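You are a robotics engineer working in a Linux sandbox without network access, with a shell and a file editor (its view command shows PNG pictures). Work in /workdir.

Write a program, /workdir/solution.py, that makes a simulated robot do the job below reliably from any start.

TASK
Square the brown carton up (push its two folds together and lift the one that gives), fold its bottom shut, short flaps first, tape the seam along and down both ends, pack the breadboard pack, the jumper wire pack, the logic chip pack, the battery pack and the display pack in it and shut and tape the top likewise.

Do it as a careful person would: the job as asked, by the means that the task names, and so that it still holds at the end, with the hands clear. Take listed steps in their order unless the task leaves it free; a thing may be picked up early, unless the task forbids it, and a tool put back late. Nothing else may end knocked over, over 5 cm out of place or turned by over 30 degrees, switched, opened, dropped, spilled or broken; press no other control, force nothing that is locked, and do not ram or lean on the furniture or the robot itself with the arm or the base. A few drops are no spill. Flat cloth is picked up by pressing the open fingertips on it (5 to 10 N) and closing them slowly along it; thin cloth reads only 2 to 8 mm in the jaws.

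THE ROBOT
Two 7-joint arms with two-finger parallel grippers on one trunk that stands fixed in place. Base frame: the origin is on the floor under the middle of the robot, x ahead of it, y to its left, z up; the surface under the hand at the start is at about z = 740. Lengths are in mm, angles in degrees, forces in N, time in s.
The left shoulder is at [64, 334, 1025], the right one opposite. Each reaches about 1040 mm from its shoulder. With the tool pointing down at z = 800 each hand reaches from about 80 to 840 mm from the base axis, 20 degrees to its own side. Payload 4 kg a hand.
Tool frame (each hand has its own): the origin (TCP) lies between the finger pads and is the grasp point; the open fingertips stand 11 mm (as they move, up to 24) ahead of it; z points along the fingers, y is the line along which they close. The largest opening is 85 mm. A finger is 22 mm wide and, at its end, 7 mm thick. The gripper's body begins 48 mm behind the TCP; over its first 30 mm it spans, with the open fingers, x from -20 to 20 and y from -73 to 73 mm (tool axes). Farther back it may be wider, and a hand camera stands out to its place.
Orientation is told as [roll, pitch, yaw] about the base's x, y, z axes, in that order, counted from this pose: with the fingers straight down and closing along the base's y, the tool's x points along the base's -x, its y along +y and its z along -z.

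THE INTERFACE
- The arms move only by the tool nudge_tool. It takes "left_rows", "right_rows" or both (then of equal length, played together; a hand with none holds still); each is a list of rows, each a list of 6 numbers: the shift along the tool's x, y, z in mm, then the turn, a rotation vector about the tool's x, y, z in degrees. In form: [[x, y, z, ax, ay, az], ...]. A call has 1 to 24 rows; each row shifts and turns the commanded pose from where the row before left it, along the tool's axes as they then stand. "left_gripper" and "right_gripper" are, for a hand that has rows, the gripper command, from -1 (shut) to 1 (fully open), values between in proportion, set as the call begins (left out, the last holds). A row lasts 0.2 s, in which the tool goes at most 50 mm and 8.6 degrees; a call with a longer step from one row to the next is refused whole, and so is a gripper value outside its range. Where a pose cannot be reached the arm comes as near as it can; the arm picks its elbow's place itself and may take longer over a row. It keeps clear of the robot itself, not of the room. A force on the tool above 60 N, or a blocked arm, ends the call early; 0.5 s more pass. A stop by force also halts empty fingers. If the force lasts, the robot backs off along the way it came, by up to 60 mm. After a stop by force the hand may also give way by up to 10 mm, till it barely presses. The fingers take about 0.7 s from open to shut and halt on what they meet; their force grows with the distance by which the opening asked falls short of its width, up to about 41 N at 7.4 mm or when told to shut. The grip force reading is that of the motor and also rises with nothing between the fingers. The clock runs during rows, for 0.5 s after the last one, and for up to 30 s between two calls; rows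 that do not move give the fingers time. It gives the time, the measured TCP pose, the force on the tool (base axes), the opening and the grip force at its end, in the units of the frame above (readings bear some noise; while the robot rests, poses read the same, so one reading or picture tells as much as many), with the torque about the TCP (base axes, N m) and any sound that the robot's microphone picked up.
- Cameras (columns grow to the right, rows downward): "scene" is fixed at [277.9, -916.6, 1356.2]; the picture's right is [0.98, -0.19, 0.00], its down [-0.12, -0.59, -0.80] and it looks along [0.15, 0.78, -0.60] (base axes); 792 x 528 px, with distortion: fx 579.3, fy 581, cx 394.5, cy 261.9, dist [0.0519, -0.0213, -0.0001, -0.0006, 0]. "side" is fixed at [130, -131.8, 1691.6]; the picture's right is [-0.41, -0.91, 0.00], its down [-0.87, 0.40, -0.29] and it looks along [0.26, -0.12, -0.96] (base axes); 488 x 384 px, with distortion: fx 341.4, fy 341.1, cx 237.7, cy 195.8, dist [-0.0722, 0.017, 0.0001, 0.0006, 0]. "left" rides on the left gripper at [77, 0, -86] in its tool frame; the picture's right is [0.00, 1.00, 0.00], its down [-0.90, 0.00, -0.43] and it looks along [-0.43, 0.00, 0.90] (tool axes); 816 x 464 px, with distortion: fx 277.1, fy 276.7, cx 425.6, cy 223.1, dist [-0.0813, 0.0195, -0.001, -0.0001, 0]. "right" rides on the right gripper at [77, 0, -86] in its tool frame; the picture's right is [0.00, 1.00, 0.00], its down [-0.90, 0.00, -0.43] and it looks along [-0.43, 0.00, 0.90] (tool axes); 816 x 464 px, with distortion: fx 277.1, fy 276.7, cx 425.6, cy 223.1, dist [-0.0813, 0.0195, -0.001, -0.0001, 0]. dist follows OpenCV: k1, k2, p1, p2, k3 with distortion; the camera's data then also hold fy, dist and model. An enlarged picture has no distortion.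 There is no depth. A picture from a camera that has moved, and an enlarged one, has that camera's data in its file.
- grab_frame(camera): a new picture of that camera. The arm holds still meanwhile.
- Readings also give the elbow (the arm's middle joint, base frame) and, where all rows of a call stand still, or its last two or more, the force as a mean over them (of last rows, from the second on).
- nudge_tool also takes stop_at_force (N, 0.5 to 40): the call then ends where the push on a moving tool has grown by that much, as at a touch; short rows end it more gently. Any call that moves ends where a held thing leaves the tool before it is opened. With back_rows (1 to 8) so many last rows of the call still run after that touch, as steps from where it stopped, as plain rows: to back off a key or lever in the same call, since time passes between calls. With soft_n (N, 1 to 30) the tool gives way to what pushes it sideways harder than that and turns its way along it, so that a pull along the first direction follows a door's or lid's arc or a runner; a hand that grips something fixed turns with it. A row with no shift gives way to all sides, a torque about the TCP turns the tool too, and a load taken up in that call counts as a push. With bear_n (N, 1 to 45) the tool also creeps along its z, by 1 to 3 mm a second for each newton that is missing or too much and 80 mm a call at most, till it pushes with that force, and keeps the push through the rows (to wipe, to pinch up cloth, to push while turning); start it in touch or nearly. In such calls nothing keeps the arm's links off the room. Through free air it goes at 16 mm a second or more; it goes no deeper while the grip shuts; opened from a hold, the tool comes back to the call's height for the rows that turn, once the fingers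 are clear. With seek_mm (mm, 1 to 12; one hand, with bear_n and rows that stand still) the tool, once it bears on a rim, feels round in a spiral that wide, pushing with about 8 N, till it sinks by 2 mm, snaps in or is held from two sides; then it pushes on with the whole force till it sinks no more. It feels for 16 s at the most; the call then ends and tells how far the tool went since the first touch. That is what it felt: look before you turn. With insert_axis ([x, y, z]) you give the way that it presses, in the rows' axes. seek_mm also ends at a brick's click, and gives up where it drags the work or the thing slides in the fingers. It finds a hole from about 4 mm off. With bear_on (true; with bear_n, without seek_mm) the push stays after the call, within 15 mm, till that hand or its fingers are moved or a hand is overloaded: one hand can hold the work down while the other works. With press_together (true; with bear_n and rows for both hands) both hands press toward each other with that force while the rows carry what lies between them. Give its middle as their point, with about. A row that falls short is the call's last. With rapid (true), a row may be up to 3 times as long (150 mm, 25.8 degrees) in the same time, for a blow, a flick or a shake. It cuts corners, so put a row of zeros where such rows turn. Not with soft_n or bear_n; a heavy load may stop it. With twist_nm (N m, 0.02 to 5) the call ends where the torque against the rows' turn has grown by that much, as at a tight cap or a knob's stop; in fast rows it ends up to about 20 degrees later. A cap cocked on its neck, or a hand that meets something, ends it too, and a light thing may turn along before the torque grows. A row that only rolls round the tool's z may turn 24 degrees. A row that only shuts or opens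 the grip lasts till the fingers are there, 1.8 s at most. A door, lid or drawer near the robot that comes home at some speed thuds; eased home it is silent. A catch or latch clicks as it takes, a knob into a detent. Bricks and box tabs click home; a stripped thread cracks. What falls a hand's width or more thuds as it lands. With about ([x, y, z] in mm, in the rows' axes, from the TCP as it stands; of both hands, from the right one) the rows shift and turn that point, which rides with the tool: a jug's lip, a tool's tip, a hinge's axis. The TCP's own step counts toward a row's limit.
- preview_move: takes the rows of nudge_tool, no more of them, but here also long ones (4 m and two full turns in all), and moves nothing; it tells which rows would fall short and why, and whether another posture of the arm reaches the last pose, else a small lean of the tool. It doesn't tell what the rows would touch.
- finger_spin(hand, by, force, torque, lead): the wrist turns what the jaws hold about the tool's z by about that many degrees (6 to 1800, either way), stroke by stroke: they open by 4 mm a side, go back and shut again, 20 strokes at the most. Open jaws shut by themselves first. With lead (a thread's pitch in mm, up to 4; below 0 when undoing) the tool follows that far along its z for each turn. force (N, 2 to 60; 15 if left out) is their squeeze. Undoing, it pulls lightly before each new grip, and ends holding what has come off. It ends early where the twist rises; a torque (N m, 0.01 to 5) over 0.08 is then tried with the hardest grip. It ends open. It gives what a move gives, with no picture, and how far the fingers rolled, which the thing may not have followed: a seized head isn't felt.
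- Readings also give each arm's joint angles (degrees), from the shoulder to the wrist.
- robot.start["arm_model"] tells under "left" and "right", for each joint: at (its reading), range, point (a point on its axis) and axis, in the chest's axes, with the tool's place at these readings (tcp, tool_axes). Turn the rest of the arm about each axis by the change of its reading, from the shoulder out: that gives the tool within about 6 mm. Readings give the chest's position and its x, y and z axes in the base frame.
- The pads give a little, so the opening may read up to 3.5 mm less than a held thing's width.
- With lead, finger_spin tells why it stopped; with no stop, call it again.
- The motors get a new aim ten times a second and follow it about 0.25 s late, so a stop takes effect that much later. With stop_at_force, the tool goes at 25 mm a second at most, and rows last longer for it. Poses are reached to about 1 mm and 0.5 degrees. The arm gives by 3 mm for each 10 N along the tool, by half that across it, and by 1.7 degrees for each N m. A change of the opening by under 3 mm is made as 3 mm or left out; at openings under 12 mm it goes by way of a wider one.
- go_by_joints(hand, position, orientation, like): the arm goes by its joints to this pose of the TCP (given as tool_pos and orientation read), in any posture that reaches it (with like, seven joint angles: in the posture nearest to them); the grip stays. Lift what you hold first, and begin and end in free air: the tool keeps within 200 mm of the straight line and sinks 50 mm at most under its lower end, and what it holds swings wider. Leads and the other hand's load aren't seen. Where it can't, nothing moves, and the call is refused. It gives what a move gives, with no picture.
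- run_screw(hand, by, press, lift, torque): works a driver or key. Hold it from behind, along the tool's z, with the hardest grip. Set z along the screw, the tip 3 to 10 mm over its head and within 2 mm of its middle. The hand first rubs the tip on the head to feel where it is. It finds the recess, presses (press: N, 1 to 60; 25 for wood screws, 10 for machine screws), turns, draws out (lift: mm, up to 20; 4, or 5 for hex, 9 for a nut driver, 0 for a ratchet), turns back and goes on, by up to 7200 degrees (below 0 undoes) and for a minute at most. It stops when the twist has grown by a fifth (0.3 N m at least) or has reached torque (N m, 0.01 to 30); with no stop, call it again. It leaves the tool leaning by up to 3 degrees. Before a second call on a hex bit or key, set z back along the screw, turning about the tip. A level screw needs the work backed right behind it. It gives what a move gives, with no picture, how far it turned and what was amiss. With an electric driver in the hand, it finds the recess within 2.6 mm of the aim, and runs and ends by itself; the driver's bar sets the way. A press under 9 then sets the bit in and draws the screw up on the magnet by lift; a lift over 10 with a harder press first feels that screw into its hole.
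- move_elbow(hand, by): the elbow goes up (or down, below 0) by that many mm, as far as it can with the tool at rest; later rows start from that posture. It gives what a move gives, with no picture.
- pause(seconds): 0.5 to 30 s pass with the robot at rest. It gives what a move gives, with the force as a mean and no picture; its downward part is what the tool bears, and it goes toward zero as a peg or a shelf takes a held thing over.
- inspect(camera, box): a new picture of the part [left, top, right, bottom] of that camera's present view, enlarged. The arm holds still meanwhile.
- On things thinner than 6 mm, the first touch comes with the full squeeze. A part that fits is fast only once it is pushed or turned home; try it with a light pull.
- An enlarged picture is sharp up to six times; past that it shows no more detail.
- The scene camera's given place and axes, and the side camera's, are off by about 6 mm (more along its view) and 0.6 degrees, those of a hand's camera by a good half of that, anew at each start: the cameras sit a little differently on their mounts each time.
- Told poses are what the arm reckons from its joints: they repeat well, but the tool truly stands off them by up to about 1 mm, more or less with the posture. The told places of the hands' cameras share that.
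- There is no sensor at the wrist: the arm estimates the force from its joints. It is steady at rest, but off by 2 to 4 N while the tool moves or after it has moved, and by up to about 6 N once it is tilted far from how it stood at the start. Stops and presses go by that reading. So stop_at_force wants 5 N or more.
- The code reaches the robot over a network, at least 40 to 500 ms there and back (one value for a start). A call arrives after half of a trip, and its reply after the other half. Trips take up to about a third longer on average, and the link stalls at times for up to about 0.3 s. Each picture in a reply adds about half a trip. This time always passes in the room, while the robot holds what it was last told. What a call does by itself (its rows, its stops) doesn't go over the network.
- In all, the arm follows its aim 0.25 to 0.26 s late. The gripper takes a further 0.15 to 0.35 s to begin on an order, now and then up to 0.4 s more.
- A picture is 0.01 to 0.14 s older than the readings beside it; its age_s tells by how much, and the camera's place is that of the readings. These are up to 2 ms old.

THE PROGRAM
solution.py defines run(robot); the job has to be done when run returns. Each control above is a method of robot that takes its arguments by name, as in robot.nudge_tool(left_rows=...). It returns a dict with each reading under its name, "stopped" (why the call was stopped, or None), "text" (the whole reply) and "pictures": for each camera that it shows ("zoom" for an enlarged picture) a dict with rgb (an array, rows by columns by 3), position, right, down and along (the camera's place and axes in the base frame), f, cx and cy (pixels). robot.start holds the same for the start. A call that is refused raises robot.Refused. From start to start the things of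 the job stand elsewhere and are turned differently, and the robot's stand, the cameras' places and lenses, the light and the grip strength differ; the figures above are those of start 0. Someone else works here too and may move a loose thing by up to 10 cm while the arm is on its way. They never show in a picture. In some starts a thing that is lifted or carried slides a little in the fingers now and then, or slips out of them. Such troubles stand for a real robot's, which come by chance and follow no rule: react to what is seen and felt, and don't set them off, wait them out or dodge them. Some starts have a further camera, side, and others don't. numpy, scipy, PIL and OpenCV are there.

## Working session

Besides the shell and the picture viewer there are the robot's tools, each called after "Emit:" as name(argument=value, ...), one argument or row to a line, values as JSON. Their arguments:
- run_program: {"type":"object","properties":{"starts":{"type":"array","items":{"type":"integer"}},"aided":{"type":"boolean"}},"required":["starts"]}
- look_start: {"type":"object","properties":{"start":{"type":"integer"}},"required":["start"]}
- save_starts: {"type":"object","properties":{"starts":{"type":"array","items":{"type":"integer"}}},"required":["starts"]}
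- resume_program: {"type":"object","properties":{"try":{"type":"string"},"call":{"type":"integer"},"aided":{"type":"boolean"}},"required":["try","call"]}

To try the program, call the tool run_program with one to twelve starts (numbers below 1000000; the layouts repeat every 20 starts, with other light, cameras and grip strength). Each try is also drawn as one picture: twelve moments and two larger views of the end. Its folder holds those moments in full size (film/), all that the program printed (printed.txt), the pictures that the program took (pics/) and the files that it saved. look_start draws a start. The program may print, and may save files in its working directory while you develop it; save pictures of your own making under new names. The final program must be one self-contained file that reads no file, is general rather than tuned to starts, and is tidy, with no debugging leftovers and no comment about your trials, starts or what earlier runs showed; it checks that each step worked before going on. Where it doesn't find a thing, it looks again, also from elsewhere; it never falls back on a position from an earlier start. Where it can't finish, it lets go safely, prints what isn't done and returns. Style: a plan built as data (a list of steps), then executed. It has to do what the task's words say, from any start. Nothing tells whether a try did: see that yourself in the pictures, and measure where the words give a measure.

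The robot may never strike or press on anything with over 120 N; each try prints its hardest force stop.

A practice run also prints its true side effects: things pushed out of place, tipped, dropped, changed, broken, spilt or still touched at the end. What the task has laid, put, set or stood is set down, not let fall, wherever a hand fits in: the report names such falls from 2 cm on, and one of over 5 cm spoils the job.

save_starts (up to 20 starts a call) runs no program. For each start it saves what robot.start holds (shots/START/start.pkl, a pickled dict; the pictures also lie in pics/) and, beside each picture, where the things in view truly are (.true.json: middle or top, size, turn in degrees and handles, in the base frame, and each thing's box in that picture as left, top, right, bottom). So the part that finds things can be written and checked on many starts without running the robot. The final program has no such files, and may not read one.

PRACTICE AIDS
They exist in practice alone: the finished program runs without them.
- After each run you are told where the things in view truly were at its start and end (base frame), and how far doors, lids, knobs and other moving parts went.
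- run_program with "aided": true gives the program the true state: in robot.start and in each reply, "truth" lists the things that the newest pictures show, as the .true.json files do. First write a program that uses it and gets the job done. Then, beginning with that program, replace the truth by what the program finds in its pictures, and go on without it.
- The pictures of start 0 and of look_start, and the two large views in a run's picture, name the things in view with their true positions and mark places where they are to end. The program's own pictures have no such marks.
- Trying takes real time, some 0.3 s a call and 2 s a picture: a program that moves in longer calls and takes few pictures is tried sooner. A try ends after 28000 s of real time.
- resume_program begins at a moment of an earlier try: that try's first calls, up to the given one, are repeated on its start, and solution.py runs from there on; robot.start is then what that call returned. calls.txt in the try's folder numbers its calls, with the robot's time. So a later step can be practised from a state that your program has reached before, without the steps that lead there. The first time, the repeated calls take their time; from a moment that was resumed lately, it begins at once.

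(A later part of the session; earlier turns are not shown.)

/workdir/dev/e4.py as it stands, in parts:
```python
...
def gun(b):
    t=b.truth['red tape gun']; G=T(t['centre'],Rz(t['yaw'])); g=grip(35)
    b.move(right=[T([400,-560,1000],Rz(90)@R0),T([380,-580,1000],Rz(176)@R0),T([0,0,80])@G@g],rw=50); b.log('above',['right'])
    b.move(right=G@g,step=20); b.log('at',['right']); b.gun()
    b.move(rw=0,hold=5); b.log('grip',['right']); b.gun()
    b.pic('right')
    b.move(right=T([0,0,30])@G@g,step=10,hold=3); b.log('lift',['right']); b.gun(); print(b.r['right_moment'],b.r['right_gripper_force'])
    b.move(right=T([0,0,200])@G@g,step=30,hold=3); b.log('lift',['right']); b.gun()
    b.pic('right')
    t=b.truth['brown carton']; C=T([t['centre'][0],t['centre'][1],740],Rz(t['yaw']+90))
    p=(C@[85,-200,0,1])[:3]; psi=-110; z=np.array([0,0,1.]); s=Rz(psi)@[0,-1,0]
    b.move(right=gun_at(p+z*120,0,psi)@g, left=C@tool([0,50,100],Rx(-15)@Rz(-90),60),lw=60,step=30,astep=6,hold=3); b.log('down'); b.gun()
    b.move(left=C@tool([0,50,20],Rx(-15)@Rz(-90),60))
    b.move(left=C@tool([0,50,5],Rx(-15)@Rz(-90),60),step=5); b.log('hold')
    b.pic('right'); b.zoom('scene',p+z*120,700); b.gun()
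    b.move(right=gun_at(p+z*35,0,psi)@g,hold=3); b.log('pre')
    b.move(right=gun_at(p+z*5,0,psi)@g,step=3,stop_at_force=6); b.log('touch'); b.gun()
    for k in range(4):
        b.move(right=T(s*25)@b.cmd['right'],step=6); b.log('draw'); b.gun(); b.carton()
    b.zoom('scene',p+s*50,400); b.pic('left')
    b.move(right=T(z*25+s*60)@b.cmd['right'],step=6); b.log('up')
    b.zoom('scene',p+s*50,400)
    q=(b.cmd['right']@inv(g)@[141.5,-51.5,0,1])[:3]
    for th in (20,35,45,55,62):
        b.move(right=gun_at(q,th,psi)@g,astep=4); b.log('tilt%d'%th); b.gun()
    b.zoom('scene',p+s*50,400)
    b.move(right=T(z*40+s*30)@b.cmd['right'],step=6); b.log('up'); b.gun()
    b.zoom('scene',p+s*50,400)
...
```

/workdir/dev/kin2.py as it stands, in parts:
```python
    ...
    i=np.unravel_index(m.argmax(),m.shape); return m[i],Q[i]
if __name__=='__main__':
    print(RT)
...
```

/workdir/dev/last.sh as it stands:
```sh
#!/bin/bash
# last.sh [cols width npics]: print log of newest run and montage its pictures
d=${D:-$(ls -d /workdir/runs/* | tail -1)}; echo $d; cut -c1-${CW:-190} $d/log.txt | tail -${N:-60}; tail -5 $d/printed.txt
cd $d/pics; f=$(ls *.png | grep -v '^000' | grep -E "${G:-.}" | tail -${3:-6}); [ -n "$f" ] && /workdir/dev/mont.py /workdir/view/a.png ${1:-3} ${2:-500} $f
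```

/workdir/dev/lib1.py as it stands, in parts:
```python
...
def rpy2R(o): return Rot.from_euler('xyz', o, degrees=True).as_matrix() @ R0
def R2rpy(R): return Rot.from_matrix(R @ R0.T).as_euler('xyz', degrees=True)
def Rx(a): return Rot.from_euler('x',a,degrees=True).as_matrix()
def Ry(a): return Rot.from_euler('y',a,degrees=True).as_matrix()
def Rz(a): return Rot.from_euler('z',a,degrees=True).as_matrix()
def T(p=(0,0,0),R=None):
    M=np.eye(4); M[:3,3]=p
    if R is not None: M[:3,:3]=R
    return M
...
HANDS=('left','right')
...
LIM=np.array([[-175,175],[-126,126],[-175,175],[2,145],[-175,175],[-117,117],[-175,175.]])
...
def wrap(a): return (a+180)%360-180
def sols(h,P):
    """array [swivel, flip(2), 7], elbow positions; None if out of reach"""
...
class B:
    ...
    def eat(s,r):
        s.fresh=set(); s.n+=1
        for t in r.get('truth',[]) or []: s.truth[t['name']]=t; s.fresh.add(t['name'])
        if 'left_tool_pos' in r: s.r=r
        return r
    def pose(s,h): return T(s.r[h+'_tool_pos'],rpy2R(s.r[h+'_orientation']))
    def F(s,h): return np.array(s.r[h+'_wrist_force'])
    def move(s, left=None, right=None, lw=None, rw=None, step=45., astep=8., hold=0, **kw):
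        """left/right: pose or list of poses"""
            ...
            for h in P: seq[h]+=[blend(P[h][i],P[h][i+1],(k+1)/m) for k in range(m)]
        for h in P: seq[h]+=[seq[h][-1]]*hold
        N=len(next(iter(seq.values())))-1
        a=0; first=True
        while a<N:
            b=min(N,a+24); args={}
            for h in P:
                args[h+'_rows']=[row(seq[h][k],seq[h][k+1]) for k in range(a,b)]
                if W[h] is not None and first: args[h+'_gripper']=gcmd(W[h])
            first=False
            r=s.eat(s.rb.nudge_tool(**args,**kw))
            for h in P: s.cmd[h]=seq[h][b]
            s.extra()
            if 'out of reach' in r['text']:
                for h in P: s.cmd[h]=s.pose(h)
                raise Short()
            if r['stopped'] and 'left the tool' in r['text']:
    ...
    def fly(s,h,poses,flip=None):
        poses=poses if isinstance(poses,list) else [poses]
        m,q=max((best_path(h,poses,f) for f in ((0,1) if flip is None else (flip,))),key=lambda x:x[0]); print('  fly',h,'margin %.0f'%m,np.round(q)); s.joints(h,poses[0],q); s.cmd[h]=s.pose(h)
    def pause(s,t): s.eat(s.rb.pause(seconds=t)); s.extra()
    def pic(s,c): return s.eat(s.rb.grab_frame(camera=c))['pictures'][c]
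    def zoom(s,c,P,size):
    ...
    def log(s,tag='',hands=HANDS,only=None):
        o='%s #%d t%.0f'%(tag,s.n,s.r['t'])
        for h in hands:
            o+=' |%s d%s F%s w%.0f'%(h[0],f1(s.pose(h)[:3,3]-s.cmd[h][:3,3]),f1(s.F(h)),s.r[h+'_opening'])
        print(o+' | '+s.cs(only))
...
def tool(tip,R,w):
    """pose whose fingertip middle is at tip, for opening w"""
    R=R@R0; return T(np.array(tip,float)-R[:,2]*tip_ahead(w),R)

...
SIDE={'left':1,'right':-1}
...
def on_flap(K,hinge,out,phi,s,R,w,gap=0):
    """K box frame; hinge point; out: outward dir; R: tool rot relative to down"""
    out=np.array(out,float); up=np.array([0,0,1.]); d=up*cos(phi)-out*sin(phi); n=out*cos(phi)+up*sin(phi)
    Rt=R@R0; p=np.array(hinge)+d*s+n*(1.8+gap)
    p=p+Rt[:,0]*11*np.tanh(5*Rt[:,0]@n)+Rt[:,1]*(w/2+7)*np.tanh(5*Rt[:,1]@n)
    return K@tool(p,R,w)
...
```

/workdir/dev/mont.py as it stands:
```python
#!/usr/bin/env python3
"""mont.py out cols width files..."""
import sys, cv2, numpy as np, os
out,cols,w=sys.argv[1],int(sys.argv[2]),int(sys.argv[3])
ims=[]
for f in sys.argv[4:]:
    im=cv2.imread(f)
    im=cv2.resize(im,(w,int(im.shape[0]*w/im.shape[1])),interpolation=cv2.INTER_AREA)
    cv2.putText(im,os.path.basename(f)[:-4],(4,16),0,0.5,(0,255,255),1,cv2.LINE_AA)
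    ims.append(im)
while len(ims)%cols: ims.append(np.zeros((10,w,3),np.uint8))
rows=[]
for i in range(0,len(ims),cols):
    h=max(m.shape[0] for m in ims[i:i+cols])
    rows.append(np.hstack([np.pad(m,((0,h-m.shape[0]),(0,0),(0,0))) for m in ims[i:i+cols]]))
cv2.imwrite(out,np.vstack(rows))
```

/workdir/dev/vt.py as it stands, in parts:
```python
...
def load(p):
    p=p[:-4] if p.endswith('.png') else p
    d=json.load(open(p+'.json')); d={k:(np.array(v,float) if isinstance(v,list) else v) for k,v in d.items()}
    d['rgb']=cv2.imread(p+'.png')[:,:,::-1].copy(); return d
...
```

Emit:
resume_program(
  try="015_start17",
  call=58,
  aided=true,
)

```text
start 17: the program ran to its end; ended at 223 s after 24 calls; force stops 0; side effects: none; picture: runs/016_start17/film.png
truly, at the start (base frame, mm): brown carton middle [382.0, -163.0, 742.0], turned -77.0 degrees; breadboard pack middle [479.0, 35.0, 753.0], turned 83.0 degrees; brown carton inside top [344.0, -172.0, 818.0], turned -77.0 degrees; jumper wire pack middle [499.0, 118.0, 758.0], turned 83.0 degrees; logic chip pack middle [365.0, 47.0, 756.0], turned 83.0 degrees; battery pack middle [397.0, 128.0, 757.0], turned 83.0 degrees; display pack middle [306.0, 138.0, 755.0], turned 83.0 degrees; brown carton back wall middle [417.0, -309.0, 751.0], turned to 178.0 degrees (shut 90.0, open 0.0); brown carton back top flap middle [498.0, -289.0, 751.0], turned to 0.0 degrees (shut 90.0, open 0.0); brown carton back bottom flap middle [335.0, -328.0, 751.0], turned to 0.0 degrees (shut 90.0, open 0.0); red tape gun middle [405.0, -512.0, 769.0], turned 7.0 degrees; brown carton front top flap middle [464.0, -144.0, 742.0], turned to 0.0 degrees (shut 90.0, open 0.0); black goods tray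 middle [405.0, 84.0, 746.0], turned 83.0 degrees; brown carton left wall middle [375.0, -134.0, 748.0], turned to 2.0 degrees (shut 90.0, open 0.0); brown carton left top flap middle [453.0, -115.0, 748.0], turned to 0.0 degrees (shut 90.0, open 0.0); brown carton front bottom flap middle [301.0, -182.0, 742.0], turned to 0.0 degrees (shut 90.0, open 0.0)
truly, at the end (base frame, mm): brown carton middle [364.0, -227.0, 861.0], turned -89.0 degrees; breadboard pack middle [484.0, 16.0, 753.0], turned 83.0 degrees; brown carton inside top [441.0, -226.0, 901.0], turned -89.0 degrees; jumper wire pack middle [504.0, 99.0, 758.0], turned 83.0 degrees; logic chip pack middle [374.0, 10.0, 756.0], turned 83.0 degrees; battery pack middle [402.0, 109.0, 757.0], turned 83.0 degrees; display pack middle [312.0, 120.0, 755.0], turned 83.0 degrees; brown carton left bottom flap middle [439.0, -158.0, 912.0], turned to 76.3 degrees (shut 90.0, open 0.0); brown carton right bottom flap middle [443.0, -298.0, 912.0], turned to 76.9 degrees (shut 90.0, open 0.0); brown carton left wall middle [440.0, -121.0, 861.0], turned to 88.3 degrees (shut 90.0, open 0.0); brown carton right wall middle [443.0, -335.0, 861.0], turned to 88.3 degrees (shut 90.0, open 0.0); brown carton back bottom flap middle [518.0, -229.0, 945.0], turned to 0.0 degrees (shut 90.0, open 0.0); brown carton front bottom flap middle [365.0, -227.0, 945.0], turned to 0.1 degrees (shut 90.0, open 0.0); brown carton back wall middle [518.0, -229.0, 861.0], turned to 91.7 degrees (shut 90.0, open 0.0); brown carton left top flap middle [440.0, -121.0, 782.0], turned to -0.0 degrees (shut 90.0, open 0.0); brown carton right top flap middle [443.0, -335.0, 782.0], turned to -0.0 degrees (shut 90.0, open 0.0)
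truly, parts that move: brown carton back wall turns from 90 (shut) to 0 (open) degrees: 178 at the start, 89.4 to 178 on the way, 91.7 at the end; brown carton back top flap turns from 90 (shut) to 0 (open) degrees: 0 at the start, 0 to 0 on the way, 0 at the end; brown carton back bottom flap turns from 90 (shut) to 0 (open) degrees: 0 at the start, 0 to 0 on the way, 0 at the end; brown carton front top flap turns from 90 (shut) to 0 (open) degrees: 0 at the start, 0 to 0.1 on the way, 0.1 at the end; brown carton left wall turns from 90 (shut) to 0 (open) degrees: 2 at the start, 2 to 90.6 on the way, 88.3 at the end; brown carton left top flap turns from 90 (shut) to 0 (open) degrees: 0 at the start, 0 to 0 on the way, -0 at the end; brown carton front bottom flap turns from 90 (shut) to 0 (open) degrees: 0 at the start, 0 to 0.2 on the way, 0.1 at the end; brown carton left bottom flap turns from 90 (shut) to 0 (open) degrees: -0 at the start, -0 to 127.1 on the way, 76.3 at the end
```

```bash
cd /workdir && G='zoom|side' dev/last.sh 3 600 3
```

```text
/workdir/runs/016_start17
  fly left margin 37 [  42.   29.    0.   64.   -9.   80. -131.]
  fly right margin 33 [-17.  12.   0.  88. -12.  84. -72.]
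at #5 t143 |l d(-0.8,0.2,0.2) F(1.2,-0.6,0.9) w10 |r d(-0.5,0.5,0.3) F(1.4,0.2,0.1) w10 | C(366,-230,861) y-90 t90 lw=90
bent45 #6 t144 |l d(0.2,1.4,1.5) F(1.4,5.0,2.6) w10 |r d(-0.3,-0.8,1.5) F(1.5,-4.3,2.8) w10 | C(367,-229,861) y-90 t90 lbf=42 lw=90 rbf=42
   rest #7 t146 | C(366,-229,861) y-90 t90 lbf=18 lw=90 rbf=18
bent90 #8 t149 |l d(0.5,0.6,1.2) F(0.2,2.2,2.8) w10 |r d(-0.5,0.4,2.1) F(2.1,-1.7,1.9) w10 | C(366,-229,861) y-90 t90 lbf=88 lw=90 rbf=87
   rest #9 t151 | C(365,-229,861) y-90 t90 lbf=44 lw=90 rbf=44
bent90 #10 t153 |l d(0.2,1.0,1.3) F(0.8,2.8,2.9) w10 |r d(-0.9,0.0,1.6) F(1.7,-0.7,3.3) w10 | C(365,-227,861) y-90 t90 lbf=88 lw=89 rbf=88
   rest #12 t171 | C(365,-226,861) y-90 t90 lbf=52 lw=89 rbf=52
bent115 #13 t174 |l d(-0.3,-0.2,1.7) F(1.1,-1.5,3.6) w10 |r d(-1.0,0.7,1.9) F(1.8,-0.2,4.4) w10 | C(365,-227,861) y-89 t90 lbf=111 lw=89 rbf=113
   rest #14 t177 | C(365,-227,861) y-89 t90 lbf=58 lw=89 rbf=58
bent130 #15 t179 |l d(-1.0,-0.5,1.5) F(1.2,-3.9,2.5) w10 |r d(-1.1,1.0,1.6) F(1.2,1.8,2.2) w10 | C(364,-226,861) y-89 t90 lbf=126 lw=88 rbf=130
   rest #16 t182 | C(365,-226,861) y-89 t90 lbf=66 lw=88 rbf=67
bent130 #17 t185 |l d(-0.3,-0.6,1.4) F(2.2,-3.8,2.7) w10 |r d(-1.0,1.2,1.6) F(0.6,2.1,1.7) w10 | C(365,-227,861) y-89 t90 lbf=127 lw=88 rbf=129
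   rest #21 t200 | C(364,-227,861) y-89 t90 lbf=76 lw=88 rbf=77
later #22 t221 | C(364,-227,861) y-89 t90 lbf=76 lw=88 rbf=77
```

View /workdir/view/a.png

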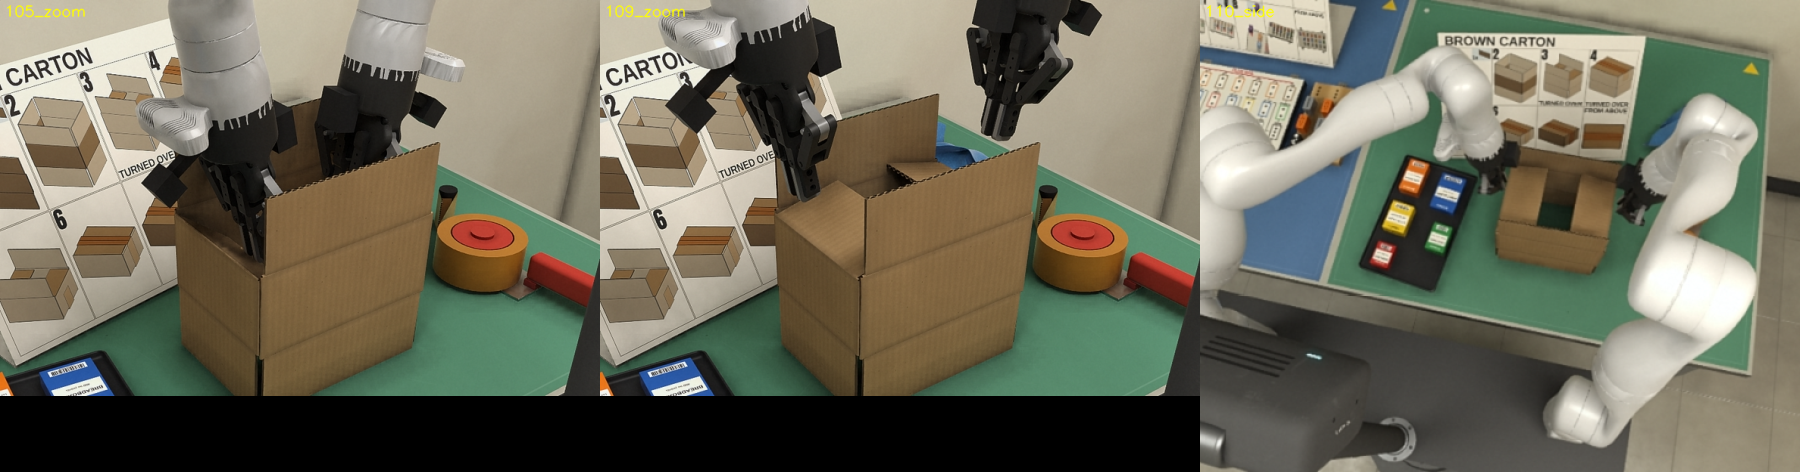

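```bash
cd /workdir
cat > dev/e13.py <<'E'
def main(b):
    b.pic('scene'); K=T([441.3,-228,861],Rz(1)); w=10; only=('lbf','rbf','lw','fbf','bbf','ftf','btf')
    b.move(left=T([0,0,70])@b.cmd['left'],right=T([0,0,70])@b.cmd['right'])
    def P(h,phi,gap=0,s=50): k=SIDE[h]; return on_flap(K,[76.5*k,0,46],[k,0,0],phi,s,Ry(22*k)@Rz(90+90*k),w,gap)
    for h in HANDS: b.fly(h,[T([0,0,70])@P(h,0,25),P(h,0),P(h,80)])
    def go(phis,gap=0): b.move(left=[P('left',a,gap) for a in phis],right=[P('right',a,gap) for a in phis],step=20)
    go([0],20); b.log('at',only=only); b.zoom('scene',K[:3,3]+[0,0,60],600)
    for a in (0,10,20,30,45,60,80):
        go([a]); b.log('bent%d'%a,only=only)
        if a in (30,80): b.zoom('scene',K[:3,3]+[0,0,60],500)
        if b.r['stopped'] or np.linalg.norm(b.F('left'))>22: return
    b.pause(5)
    go([65,50,35],5); b.log('   rest',(),only=only)
    b.move(left=T([0,0,80])@b.cmd['left'],right=[T([0,0,80])@b.cmd['right'],T([0,-250,100])@b.cmd['right']])
    wh=50
    def H(z,u=65): return K@tool([0,u,z],Rx(-15)@Rz(-90),wh)
    b.move(left=H(130),lw=wh)
    for z in (80,65,55,50,47):
        b.move(left=H(z+3),step=15); b.log('hold%d'%z,['left'],only=only)
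    b.zoom('scene',K[:3,3]+[0,0,60],500); b.pic('left')
E
cat dev/lib1.py dev/e13.py > solution.py; tail -6 runs/016_start17/calls.txt
```

```text
77 196.6 s grab_frame
78 197.2 s inspect
79 200.4 s nudge_tool
80 221.3 s pause
81 221.7 s inspect
82 222.3 s grab_frame
```

Emit:
resume_program(
  try="016_start17",
  call=79,
  aided=true,
)

```text
start 17: the program crashed; ended at 200 s after 2 calls; force stops 0; side effects: none; picture: runs/017_start17/film.png
truly, at the start (base frame, mm): brown carton middle [382.0, -163.0, 742.0], turned -77.0 degrees; breadboard pack middle [479.0, 35.0, 753.0], turned 83.0 degrees; brown carton inside top [344.0, -172.0, 818.0], turned -77.0 degrees; jumper wire pack middle [499.0, 118.0, 758.0], turned 83.0 degrees; logic chip pack middle [365.0, 47.0, 756.0], turned 83.0 degrees; battery pack middle [397.0, 128.0, 757.0], turned 83.0 degrees; display pack middle [306.0, 138.0, 755.0], turned 83.0 degrees; brown carton back wall middle [417.0, -309.0, 751.0], turned to 178.0 degrees (shut 90.0, open 0.0); brown carton back top flap middle [498.0, -289.0, 751.0], turned to 0.0 degrees (shut 90.0, open 0.0); brown carton back bottom flap middle [335.0, -328.0, 751.0], turned to 0.0 degrees (shut 90.0, open 0.0); red tape gun middle [405.0, -512.0, 769.0], turned 7.0 degrees; brown carton front top flap middle [464.0, -144.0, 742.0], turned to 0.0 degrees (shut 90.0, open 0.0); black goods tray middle [405.0, 84.0, 746.0], turned 83.0 degrees; brown carton left wall middle [375.0, -134.0, 748.0], turned to 2.0 degrees (shut 90.0, open 0.0); brown carton left top flap middle [453.0, -115.0, 748.0], turned to 0.0 degrees (shut 90.0, open 0.0); brown carton front bottom flap middle [301.0, -182.0, 742.0], turned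 to 0.0 degrees (shut 90.0, open 0.0)
truly, at the end (base frame, mm): brown carton middle [364.0, -229.0, 861.0], turned -89.0 degrees; breadboard pack middle [484.0, 16.0, 753.0], turned 83.0 degrees; brown carton inside top [441.0, -228.0, 901.0], turned -89.0 degrees; jumper wire pack middle [504.0, 99.0, 758.0], turned 83.0 degrees; logic chip pack middle [374.0, 10.0, 756.0], turned 83.0 degrees; battery pack middle [402.0, 109.0, 757.0], turned 83.0 degrees; display pack middle [312.0, 120.0, 755.0], turned 83.0 degrees; brown carton left bottom flap middle [440.0, -159.0, 912.0], turned to 77.1 degrees (shut 90.0, open 0.0); brown carton right bottom flap middle [443.0, -299.0, 912.0], turned to 77.4 degrees (shut 90.0, open 0.0); brown carton back bottom flap middle [518.0, -229.0, 945.0], turned to 0.0 degrees (shut 90.0, open 0.0); brown carton front bottom flap middle [365.0, -229.0, 945.0], turned to 0.1 degrees (shut 90.0, open 0.0); brown carton right wall middle [443.0, -336.0, 861.0], turned to 88.7 degrees (shut 90.0, open 0.0); brown carton left wall middle [440.0, -122.0, 861.0], turned to 88.7 degrees (shut 90.0, open 0.0); brown carton back wall middle [518.0, -229.0, 861.0], turned to 91.3 degrees (shut 90.0, open 0.0); brown carton right top flap middle [443.0, -336.0, 782.0], turned to -0.0 degrees (shut 90.0, open 0.0); brown carton left top flap middle [440.0, -122.0, 782.0], turned to -0.0 degrees (shut 90.0, open 0.0)
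truly, parts that move: brown carton back wall turns from 90 (shut) to 0 (open) degrees: 178 at the start, 90.1 to 178 on the way, 91.3 at the end; brown carton back top flap turns from 90 (shut) to 0 (open) degrees: 0 at the start, 0 to 0 on the way, 0 at the end; brown carton back bottom flap turns from 90 (shut) to 0 (open) degrees: 0 at the start, 0 to 0 on the way, 0 at the end; brown carton front top flap turns from 90 (shut) to 0 (open) degrees: 0 at the start, 0 to 0 on the way, 0 at the end; brown carton left wall turns from 90 (shut) to 0 (open) degrees: 2 at the start, 2 to 89.9 on the way, 88.7 at the end; brown carton left top flap turns from 90 (shut) to 0 (open) degrees: 0 at the start, 0 to 0 on the way, -0 at the end; brown carton front bottom flap turns from 90 (shut) to 0 (open) degrees: 0 at the start, 0 to 0.2 on the way, 0.1 at the end; brown carton right wall turns from 90 (shut) to 0 (open) degrees: 89.9 at the start, 88.5 to 89.9 on the way, 88.7 at the end
AttributeError: 'NoneType' object has no attribute 'rint'

The above exception was the direct cause of the following exception:

Traceback (most recent call last):
  File "solution.py", line 211, in run
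    try: main(b)
         ~~~~^^^
  File "solution.py", line 217, in main
    for h in HANDS: b.fly(h,[T([0,0,70])@P(h,0,25),P(h,0),P(h,80)])
                    ~~~~~^^^^^^^^^^^^^^^^^^^^^^^^^^^^^^^^^^^^^^^^^^
  File "solution.py", line 152, in fly
    m,q=max((best_path(h,poses,f) for f in ((0,1) if flip is None else (flip,))),key=lambda x:x[0]); print('  fly',h,'margin %.0f'%m,np.round(q)); s.joints(h,poses[0],q); s.cmd[h]=s.pose(h)
                                                                                                                                     ~~~~~~~~^^^
TypeError: loop of ufunc does not support argument 0 of type NoneType which has no callable rint method
```

```bash
cd /workdir && G='zoom|left' dev/last.sh 3 600 5
```

```text
/workdir/runs/017_start17
    return _wrapit(obj, method, *args, **kwds)
    result = getattr(arr, method)(*args, **kwds)
TypeError: loop of ufunc does not support argument 0 of type NoneType which has no callable rint method
cut: /workdir/runs/017_start17/log.txt: No such file or directory
```

View /workdir/view/a.png

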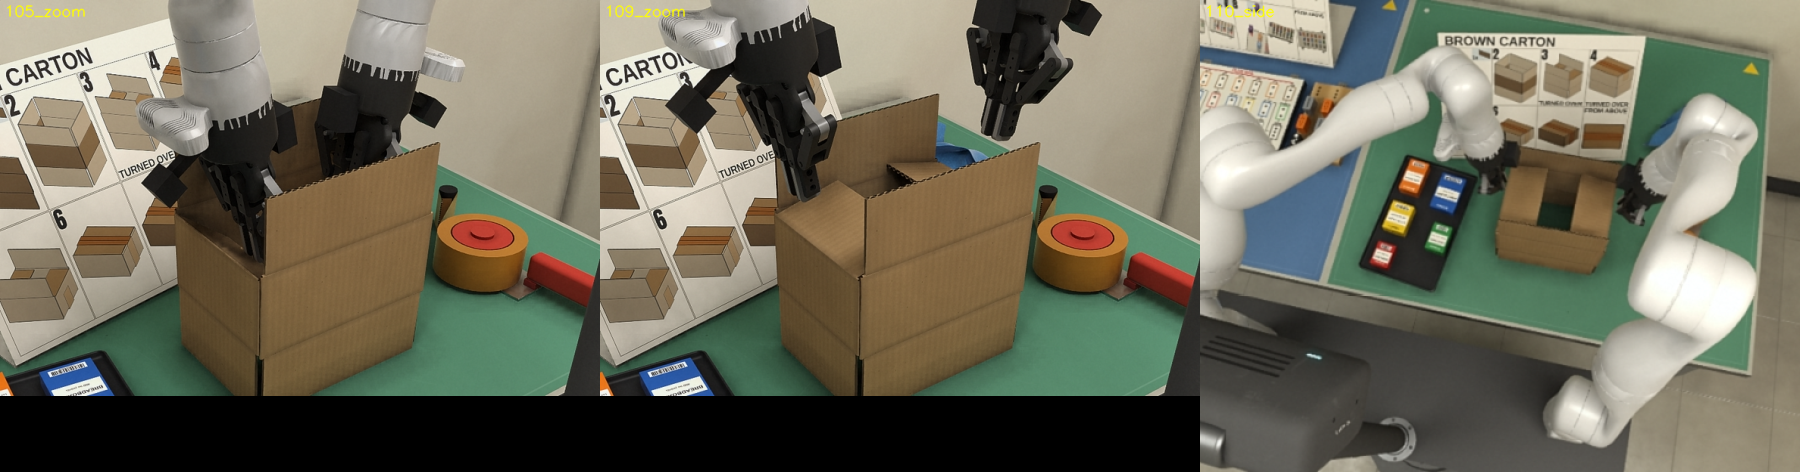

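```bash
cd /workdir && cat > dev/dry.py <<'E'
"""dry.py: run solution.py on an ideal robot, tracking joint margins"""
import sys,pickle,runpy,os,builtins
import lib1
from lib1 import *
print=builtins.print
class Dry:
    class Refused(Exception): pass
    def __init__(s,start,truth=()):
        s.start=pickle.load(open('/workdir/shots/%d/start.pkl'%start,'rb')); s.t=0; s.truth=list(truth)
        s.P={h:T(s.start[h+'_tool_pos'],rpy2R(s.start[h+'_orientation'])) for h in HANDS}
        s.q={h:np.array(s.start[h+'_joint angles']) for h in HANDS}; s.w={h:85. for h in HANDS}; s.low={h:99 for h in HANDS}; s.n=0
    def rep(s):
        r=dict(t=s.t,text='',stopped=None,truth=s.truth,pictures={}); s.n+=1
        for h in HANDS:
            r.update({h+'_tool_pos':s.P[h][:3,3].copy(),h+'_orientation':R2rpy(s.P[h][:3,:3]),h+'_wrist_force':[0,0,0],h+'_opening':s.w[h],h+'_joint angles':s.q[h],h+'_gripper_force':0})
        return r
    def track(s,h,far=False):
        S=sols(h,s.P[h])
        if S is None: print('  call',s.n,h,'UNREACHABLE',s.P[h][:3,3]); return -99
        Q=S[0].reshape(-1,7); Q=s.q[h]+wrap(Q-s.q[h]); m=np.minimum(Q-LIM[:,0],LIM[:,1]-Q).min(1)
        d=np.linalg.norm(Q-s.q[h],axis=1); i=(d-(0 if far else 1.2)*np.minimum(m,20)).argmin(); s.q[h]=Q[i]; return m[i]
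    def nudge_tool(s,**a):
        for h in HANDS:
            lo=99
            for r in a.get(h+'_rows',[]):
                s.P[h]=s.P[h]@T(r[:3],Rot.from_rotvec(r[3:],degrees=True).as_matrix()); m=s.track(h)
                if m<lo: lo,q=m,s.q[h]
            if lo<6: print('  call',s.n,h,'margin %.0f'%lo,np.round(q))
            if h+'_gripper' in a: s.w[h]=42.5*(a[h+'_gripper']+1)
        s.t+=.8+.2*len(a.get('left_rows',a.get('right_rows'))); return s.rep()
    def go_by_joints(s,hand,position,orientation,like=None):
        s.P[hand]=T(position,rpy2R(orientation)); old=s.q[hand]
        if like is not None: s.q[hand]=np.array(like)
        s.track(hand,True); s.t+=1+np.abs(old-s.q[hand]).max()/30; return s.rep()
    def pause(s,seconds): s.t+=seconds; return s.rep()
    def grab_frame(s,camera): r=s.rep(); r['pictures']={camera:s.start['pictures'].get(camera)}; return r
    def inspect(s,camera,box): r=s.rep(); r['pictures']={'zoom':s.start['pictures'].get(camera)}; return r
if __name__=='__main__':
    os.makedirs('/tmp/dry',exist_ok=True); os.chdir('/tmp/dry'); open('log.txt','w')
    import json,glob
    st=int(sys.argv[1]); tr=[t for f in glob.glob('/workdir/shots/%d/pics/*.true.json'%st) for t in json.load(open(f))['things']]
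    rb=Dry(st,tr); runpy.run_path('/workdir/solution.py')['run'](rb); print('t',rb.t,'calls',rb.n)
    print(''.join(l for l in open('log.txt') if 'fly' in l and 'margin' in l))
E
python3 - <<'E'
s=open('/workdir/dev/e13.py').read()
s=s.replace("k=SIDE[h]; return on_flap(K,[76.5*k,0,46],[k,0,0],phi,s,Ry(22*k)@Rz(90+90*k),w,gap)","k=-SIDE[h]; return on_flap(K,[76.5*k,0,46],[k,0,0],phi,s,Ry(6*k)@Rx(35*k)@Rz(90+90*k),w,gap)")
s=s.replace("Rx(-15)@Rz(-90)","Rx(-30)@Rz(-90)").replace("    b.move(left=H(130),lw=wh)","    b.fly('left',[H(150),H(50)]); b.move(left=H(130),lw=wh)").replace("H(z+3)","H(z+6)")
open('/workdir/dev/e13.py','w').write(s)
E
cat dev/lib1.py dev/e13.py > solution.py; ./py dev/dry.py 17
```

```text
t 43.47055357656909 calls 27
  fly left margin 43 [ 29.  25. -43.  92.  12.  35. 110.]
  fly right margin 33 [-35.  41. -51.  71.  -5.  81.  -9.]
  fly left margin 45 [  41.   28.    0.   80.  -27.   54. -119.]
```

Emit:
resume_program(
  try="016_start17",
  call=79,
  aided=true,
)

```text
start 17: the program ran to its end; ended at 227 s after 13 calls; force stops 0; side effects: parcel back bottom is still touched; parcel front bottom is still touched; picture: runs/018_start17/film.png
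truly, at the start (base frame, mm): brown carton middle [382.0, -163.0, 742.0], turned -77.0 degrees; breadboard pack middle [479.0, 35.0, 753.0], turned 83.0 degrees; brown carton inside top [344.0, -172.0, 818.0], turned -77.0 degrees; jumper wire pack middle [499.0, 118.0, 758.0], turned 83.0 degrees; logic chip pack middle [365.0, 47.0, 756.0], turned 83.0 degrees; battery pack middle [397.0, 128.0, 757.0], turned 83.0 degrees; display pack middle [306.0, 138.0, 755.0], turned 83.0 degrees; brown carton back wall middle [417.0, -309.0, 751.0], turned to 178.0 degrees (shut 90.0, open 0.0); brown carton back top flap middle [498.0, -289.0, 751.0], turned to 0.0 degrees (shut 90.0, open 0.0); brown carton back bottom flap middle [335.0, -328.0, 751.0], turned to 0.0 degrees (shut 90.0, open 0.0); red tape gun middle [405.0, -512.0, 769.0], turned 7.0 degrees; brown carton front top flap middle [464.0, -144.0, 742.0], turned to 0.0 degrees (shut 90.0, open 0.0); black goods tray middle [405.0, 84.0, 746.0], turned 83.0 degrees; brown carton left wall middle [375.0, -134.0, 748.0], turned to 2.0 degrees (shut 90.0, open 0.0); brown carton left top flap middle [453.0, -115.0, 748.0], turned to 0.0 degrees (shut 90.0, open 0.0); brown carton front bottom flap middle [301.0, -182.0, 742.0], turned to 0.0 degrees (shut 90.0, open 0.0)
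truly, at the end (base frame, mm): brown carton middle [364.0, -241.0, 861.0], turned -84.0 degrees; breadboard pack middle [484.0, 16.0, 753.0], turned 83.0 degrees; brown carton inside top [441.0, -233.0, 901.0], turned -84.0 degrees; jumper wire pack middle [504.0, 99.0, 758.0], turned 83.0 degrees; logic chip pack middle [374.0, 10.0, 756.0], turned 83.0 degrees; battery pack middle [402.0, 109.0, 757.0], turned 83.0 degrees; display pack middle [312.0, 120.0, 755.0], turned 83.0 degrees; brown carton back bottom flap middle [508.0, -226.0, 944.0], turned to 13.8 degrees (shut 90.0, open 0.0); brown carton front bottom flap middle [373.0, -241.0, 944.0], turned to 13.8 degrees (shut 90.0, open 0.0); brown carton back wall middle [517.0, -225.0, 861.0], turned to 90.1 degrees (shut 90.0, open 0.0); brown carton left bottom flap middle [434.0, -164.0, 911.0], turned to 77.7 degrees (shut 90.0, open 0.0); brown carton right bottom flap middle [448.0, -303.0, 911.0], turned to 77.8 degrees (shut 90.0, open 0.0); brown carton left wall middle [430.0, -127.0, 861.0], turned to 89.9 degrees (shut 90.0, open 0.0); brown carton right wall middle [452.0, -340.0, 861.0], turned to 89.9 degrees (shut 90.0, open 0.0); brown carton front top flap middle [365.0, -241.0, 778.0], turned to 0.3 degrees (shut 90.0, open 0.0); brown carton back top flap middle [517.0, -225.0, 778.0], turned to 1.2 degrees (shut 90.0, open 0.0)
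truly, parts that move: brown carton back wall turns from 90 (shut) to 0 (open) degrees: 178 at the start, 90.1 to 178 on the way, 90.1 at the end; brown carton back top flap turns from 90 (shut) to 0 (open) degrees: 0 at the start, 0 to 1.2 on the way, 1.2 at the end; brown carton back bottom flap turns from 90 (shut) to 0 (open) degrees: 0 at the start, 0 to 13.8 on the way, 13.8 at the end; brown carton front top flap turns from 90 (shut) to 0 (open) degrees: 0 at the start, 0 to 1.1 on the way, 0.3 at the end; brown carton left wall turns from 90 (shut) to 0 (open) degrees: 2 at the start, 2 to 89.9 on the way, 89.9 at the end; brown carton left top flap turns from 90 (shut) to 0 (open) degrees: 0 at the start, 0 to 0 on the way, -0 at the end; brown carton front bottom flap turns from 90 (shut) to 0 (open) degrees: 0 at the start, 0 to 13.8 on the way, 13.8 at the end; brown carton left bottom flap turns from 90 (shut) to 0 (open) degrees: 77.1 at the start, 77 to 77.7 on the way, 77.7 at the end
```

```bash
cd /workdir && G='zoom|left' dev/last.sh 3 600 5
```

```text
/workdir/runs/018_start17
  fly left margin 43 [ 29.  25. -43.  92.  12.  35. 110.]
  fly right margin 33 [-35.  41. -51.  71.  -5.  81.  -9.]
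at #5 t220 |l d(-0.3,-0.3,-0.5) F(0.3,-0.2,-0.9) w10 |r d(0.2,0.1,0.3) F(0.7,1.4,-0.8) w10 | C(364,-229,861) y-89 t90 lbf=77 lw=89 rbf=77
bent0 #8 t222 |l d(0.5,-0.3,0.2) F(-1.1,0.0,-0.2) w10 |r d(0.5,0.3,0.8) F(2.8,0.8,-1.3) w10 | C(366,-229,861) y-89 t90 lbf=77 lw=88 rbf=77
bent10 #9 t223 |l d(-2.2,-0.6,-0.1) F(-4.3,0.0,-1.2) w10 |r d(2.4,-0.3,-0.1) F(5.0,0.6,-0.2) w10 | C(365,-233,863) y-87 t90 bbf=8 fbf=8 lbf=77 lw=89 rbf=77
bent20 #10 t224 |l d(-7.2,-2.0,-1.2) F(-10.7,-1.0,-1.0) w10 |r d(5.3,-0.3,1.2) F(10.6,0.9,-0.1) w10 | C(366,-236,862) y-86 t89 bbf=12 fbf=12 lbf=77 lw=90 rbf=77
bent30 #11 t225 |l d(-16.1,-4.1,0.7) F(-19.1,0.2,1.7) w9 |r d(10.2,-1.4,2.4) F(19.0,0.7,0.4) w9 | C(363,-240,861) y-85 t90 bbf=13 fbf=13 lbf=77 lw=90 rbf=77
  OFF left [23.6 -9.3 -5.5  0.1  1.6  0.4]
  OFF right [ 20.1  -3.6 -10.3  -0.2   3.   -1.3]
bent45 #13 t227 |l d(-24.5,-4.9,7.3) F(-30.4,6.4,12.8) w9 |r d(21.2,-2.6,8.3) F(30.2,-0.4,10.7) w8 | C(364,-241,861) y-84 t90 bbf=14 fbf=14 lbf=78 lw=90 rbf=78
```

View /workdir/view/a.png

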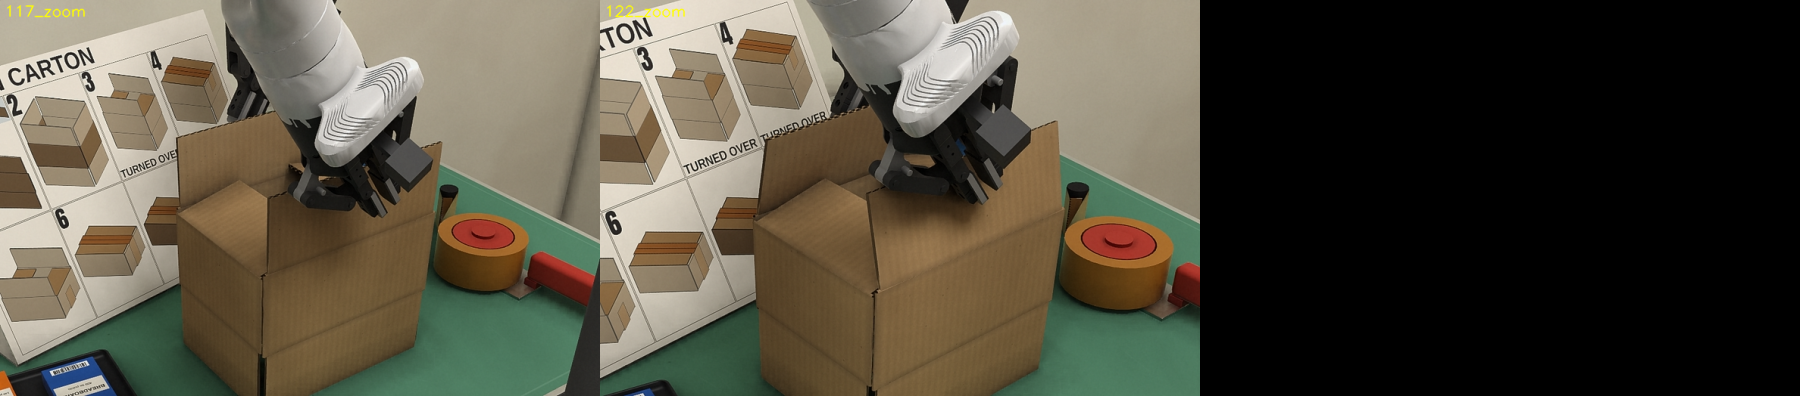

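```bash
cd /workdir
cat > dev/e14.py <<'E'
def main(b):
    b.pic('scene'); K=T([441.3,-228,861],Rz(1)); w=10; only=('lbf','rbf','lw','fbf','bbf','ftf','btf')
    def P(h,phi,gap=0,s=50): k=SIDE[h]; return on_flap(K,[0,107*k,42],[0,k,0],phi,s,Rx(-8*k)@Rz(-90*k),w,gap)
    def go(phis,gap=0): b.move(left=[P('left',a,gap) for a in phis],right=[P('right',a,gap) for a in phis],step=20)
    go([30,60,90,110,130])
    for a in (135,140): go([a]); b.log('bent%d'%a,only=only)
    def rest(): go([120,105,90,75],3); b.log('   rest',(),only=only)
    rest(); go([90,110,130,140]); b.pause(30); rest()
    go([90,110,130,140])
    for a in (146,152,158):
        go([a]); b.log('bent%d'%a,only=only)
        if np.linalg.norm(b.F('left'))>20: break
    b.zoom('scene',K[:3,3]+[0,0,60],600)
    rest(); b.pause(5); b.log('later',(),only=only)
E
cat dev/lib1.py dev/e14.py > solution.py; ./py dev/dry.py 17 | tail -3
```

```text
  call 13 right margin -21 [ -42.   80. -125.  107.   65.  111.  196.]
t 53.39999999999999 calls 15
```

Emit:
resume_program(
  try="016_start17",
  call=79,
  aided=true,
)

```text
start 17: the program ran to its end; ended at 255 s after 16 calls; force stops 0; side effects: none; picture: runs/019_start17/film.png
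truly, at the start (base frame, mm): brown carton middle [382.0, -163.0, 742.0], turned -77.0 degrees; breadboard pack middle [479.0, 35.0, 753.0], turned 83.0 degrees; brown carton inside top [344.0, -172.0, 818.0], turned -77.0 degrees; jumper wire pack middle [499.0, 118.0, 758.0], turned 83.0 degrees; logic chip pack middle [365.0, 47.0, 756.0], turned 83.0 degrees; battery pack middle [397.0, 128.0, 757.0], turned 83.0 degrees; display pack middle [306.0, 138.0, 755.0], turned 83.0 degrees; brown carton back wall middle [417.0, -309.0, 751.0], turned to 178.0 degrees (shut 90.0, open 0.0); brown carton back top flap middle [498.0, -289.0, 751.0], turned to 0.0 degrees (shut 90.0, open 0.0); brown carton back bottom flap middle [335.0, -328.0, 751.0], turned to 0.0 degrees (shut 90.0, open 0.0); red tape gun middle [405.0, -512.0, 769.0], turned 7.0 degrees; brown carton front top flap middle [464.0, -144.0, 742.0], turned to 0.0 degrees (shut 90.0, open 0.0); black goods tray middle [405.0, 84.0, 746.0], turned 83.0 degrees; brown carton left wall middle [375.0, -134.0, 748.0], turned to 2.0 degrees (shut 90.0, open 0.0); brown carton left top flap middle [453.0, -115.0, 748.0], turned to 0.0 degrees (shut 90.0, open 0.0); brown carton front bottom flap middle [301.0, -182.0, 742.0], turned to 0.0 degrees (shut 90.0, open 0.0)
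truly, at the end (base frame, mm): brown carton middle [364.0, -229.0, 861.0], turned -88.0 degrees; breadboard pack middle [484.0, 16.0, 753.0], turned 83.0 degrees; brown carton inside top [440.0, -227.0, 901.0], turned -88.0 degrees; jumper wire pack middle [504.0, 99.0, 758.0], turned 83.0 degrees; logic chip pack middle [374.0, 10.0, 756.0], turned 83.0 degrees; battery pack middle [402.0, 109.0, 757.0], turned 83.0 degrees; display pack middle [312.0, 120.0, 755.0], turned 83.0 degrees; brown carton left bottom flap middle [438.0, -159.0, 902.0], turned to 91.8 degrees (shut 90.0, open 0.0); brown carton right bottom flap middle [443.0, -296.0, 901.0], turned to 93.1 degrees (shut 90.0, open 0.0); brown carton right wall middle [443.0, -334.0, 861.0], turned to 89.4 degrees (shut 90.0, open 0.0); brown carton left wall middle [438.0, -121.0, 861.0], turned to 89.4 degrees (shut 90.0, open 0.0); brown carton back bottom flap middle [517.0, -226.0, 945.0], turned to 0.0 degrees (shut 90.0, open 0.0); brown carton front bottom flap middle [364.0, -229.0, 945.0], turned to 0.1 degrees (shut 90.0, open 0.0); brown carton back wall middle [517.0, -226.0, 861.0], turned to 90.6 degrees (shut 90.0, open 0.0); brown carton right top flap middle [443.0, -334.0, 782.0], turned to -0.0 degrees (shut 90.0, open 0.0); brown carton left top flap middle [438.0, -121.0, 782.0], turned to -0.0 degrees (shut 90.0, open 0.0)
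truly, parts that move: brown carton back wall turns from 90 (shut) to 0 (open) degrees: 178 at the start, 90.6 to 178 on the way, 90.6 at the end; brown carton back top flap turns from 90 (shut) to 0 (open) degrees: 0 at the start, 0 to 0 on the way, 0 at the end; brown carton back bottom flap turns from 90 (shut) to 0 (open) degrees: 0 at the start, 0 to 0 on the way, 0 at the end; brown carton front top flap turns from 90 (shut) to 0 (open) degrees: 0 at the start, 0 to 0 on the way, 0 at the end; brown carton left wall turns from 90 (shut) to 0 (open) degrees: 2 at the start, 2 to 89.4 on the way, 89.4 at the end; brown carton left top flap turns from 90 (shut) to 0 (open) degrees: 0 at the start, 0 to 0 on the way, -0 at the end; brown carton front bottom flap turns from 90 (shut) to 0 (open) degrees: 0 at the start, 0 to 0.1 on the way, 0.1 at the end; brown carton left bottom flap turns from 90 (shut) to 0 (open) degrees: 77.1 at the start, 77.1 to 156.4 on the way, 91.8 at the end
```

```bash
cd /workdir && G='zoom|left' dev/last.sh 3 600 5
```

```text
/workdir/runs/019_start17
bent135 #3 t202 |l d(-0.5,-1.0,-0.1) F(-0.1,-4.3,2.1) w9 |r d(-0.2,0.7,0.3) F(0.6,3.1,2.0) w10 | C(364,-229,861) y-89 t90 lbf=134 lw=89 rbf=133
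bent140 #4 t204 |l d(-0.5,-0.9,-0.2) F(0.7,-5.0,1.7) w10 |r d(-0.4,0.5,0.2) F(0.4,3.7,1.4) w10 | C(364,-229,861) y-89 t90 lbf=140 lw=89 rbf=138
   rest #5 t206 | C(364,-229,861) y-89 t90 lbf=81 lw=89 rbf=80
   rest #8 t240 | C(364,-228,861) y-89 t90 lbf=84 lw=89 rbf=84
bent146 #10 t243 |l d(-0.7,-0.8,-0.0) F(1.1,-3.1,0.7) w10 |r d(-0.3,0.3,-0.2) F(1.9,3.4,1.5) w9 | C(363,-228,861) y-89 t90 lbf=144 lw=89 rbf=146
bent152 #11 t244 |l d(-0.1,-0.8,-0.1) F(-0.3,-4.5,0.8) w10 |r d(-0.2,0.2,-0.2) F(0.8,3.0,1.9) w10 | C(364,-228,861) y-89 t90 lbf=150 lw=89 rbf=152
bent158 #12 t246 |l d(-0.7,-0.9,-0.3) F(0.3,-4.0,0.8) w10 |r d(-0.7,0.2,-0.2) F(1.3,3.6,1.1) w10 | C(363,-228,861) y-89 t90 lbf=156 lw=89 rbf=159
   rest #15 t249 | C(364,-229,861) y-88 t90 lbf=92 lw=89 rbf=93
later #16 t255 | C(364,-229,861) y-88 t90 lbf=92 lw=89 rbf=93
```

```bash
cd /workdir
python3 - <<'E'
s=open('/workdir/dev/e13.py').read()
s=s.replace("K=T([441.3,-228,861],Rz(1))","K=T([440.5,-227.5,861],Rz(1.4))").replace("T([0,0,70])@b.cmd","T([0,0,110])@b.cmd").replace("(0,10,20,30,45,60,80)","(0,20,40,60,80)").replace("if a in (30,80)","if a in (80,)")
open('/workdir/dev/e13.py','w').write(s)
E
cat dev/lib1.py dev/e13.py > solution.py; tail -2 runs/019_start17/calls.txt
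```

```text
94 248.7 s nudge_tool
95 254.6 s pause
```

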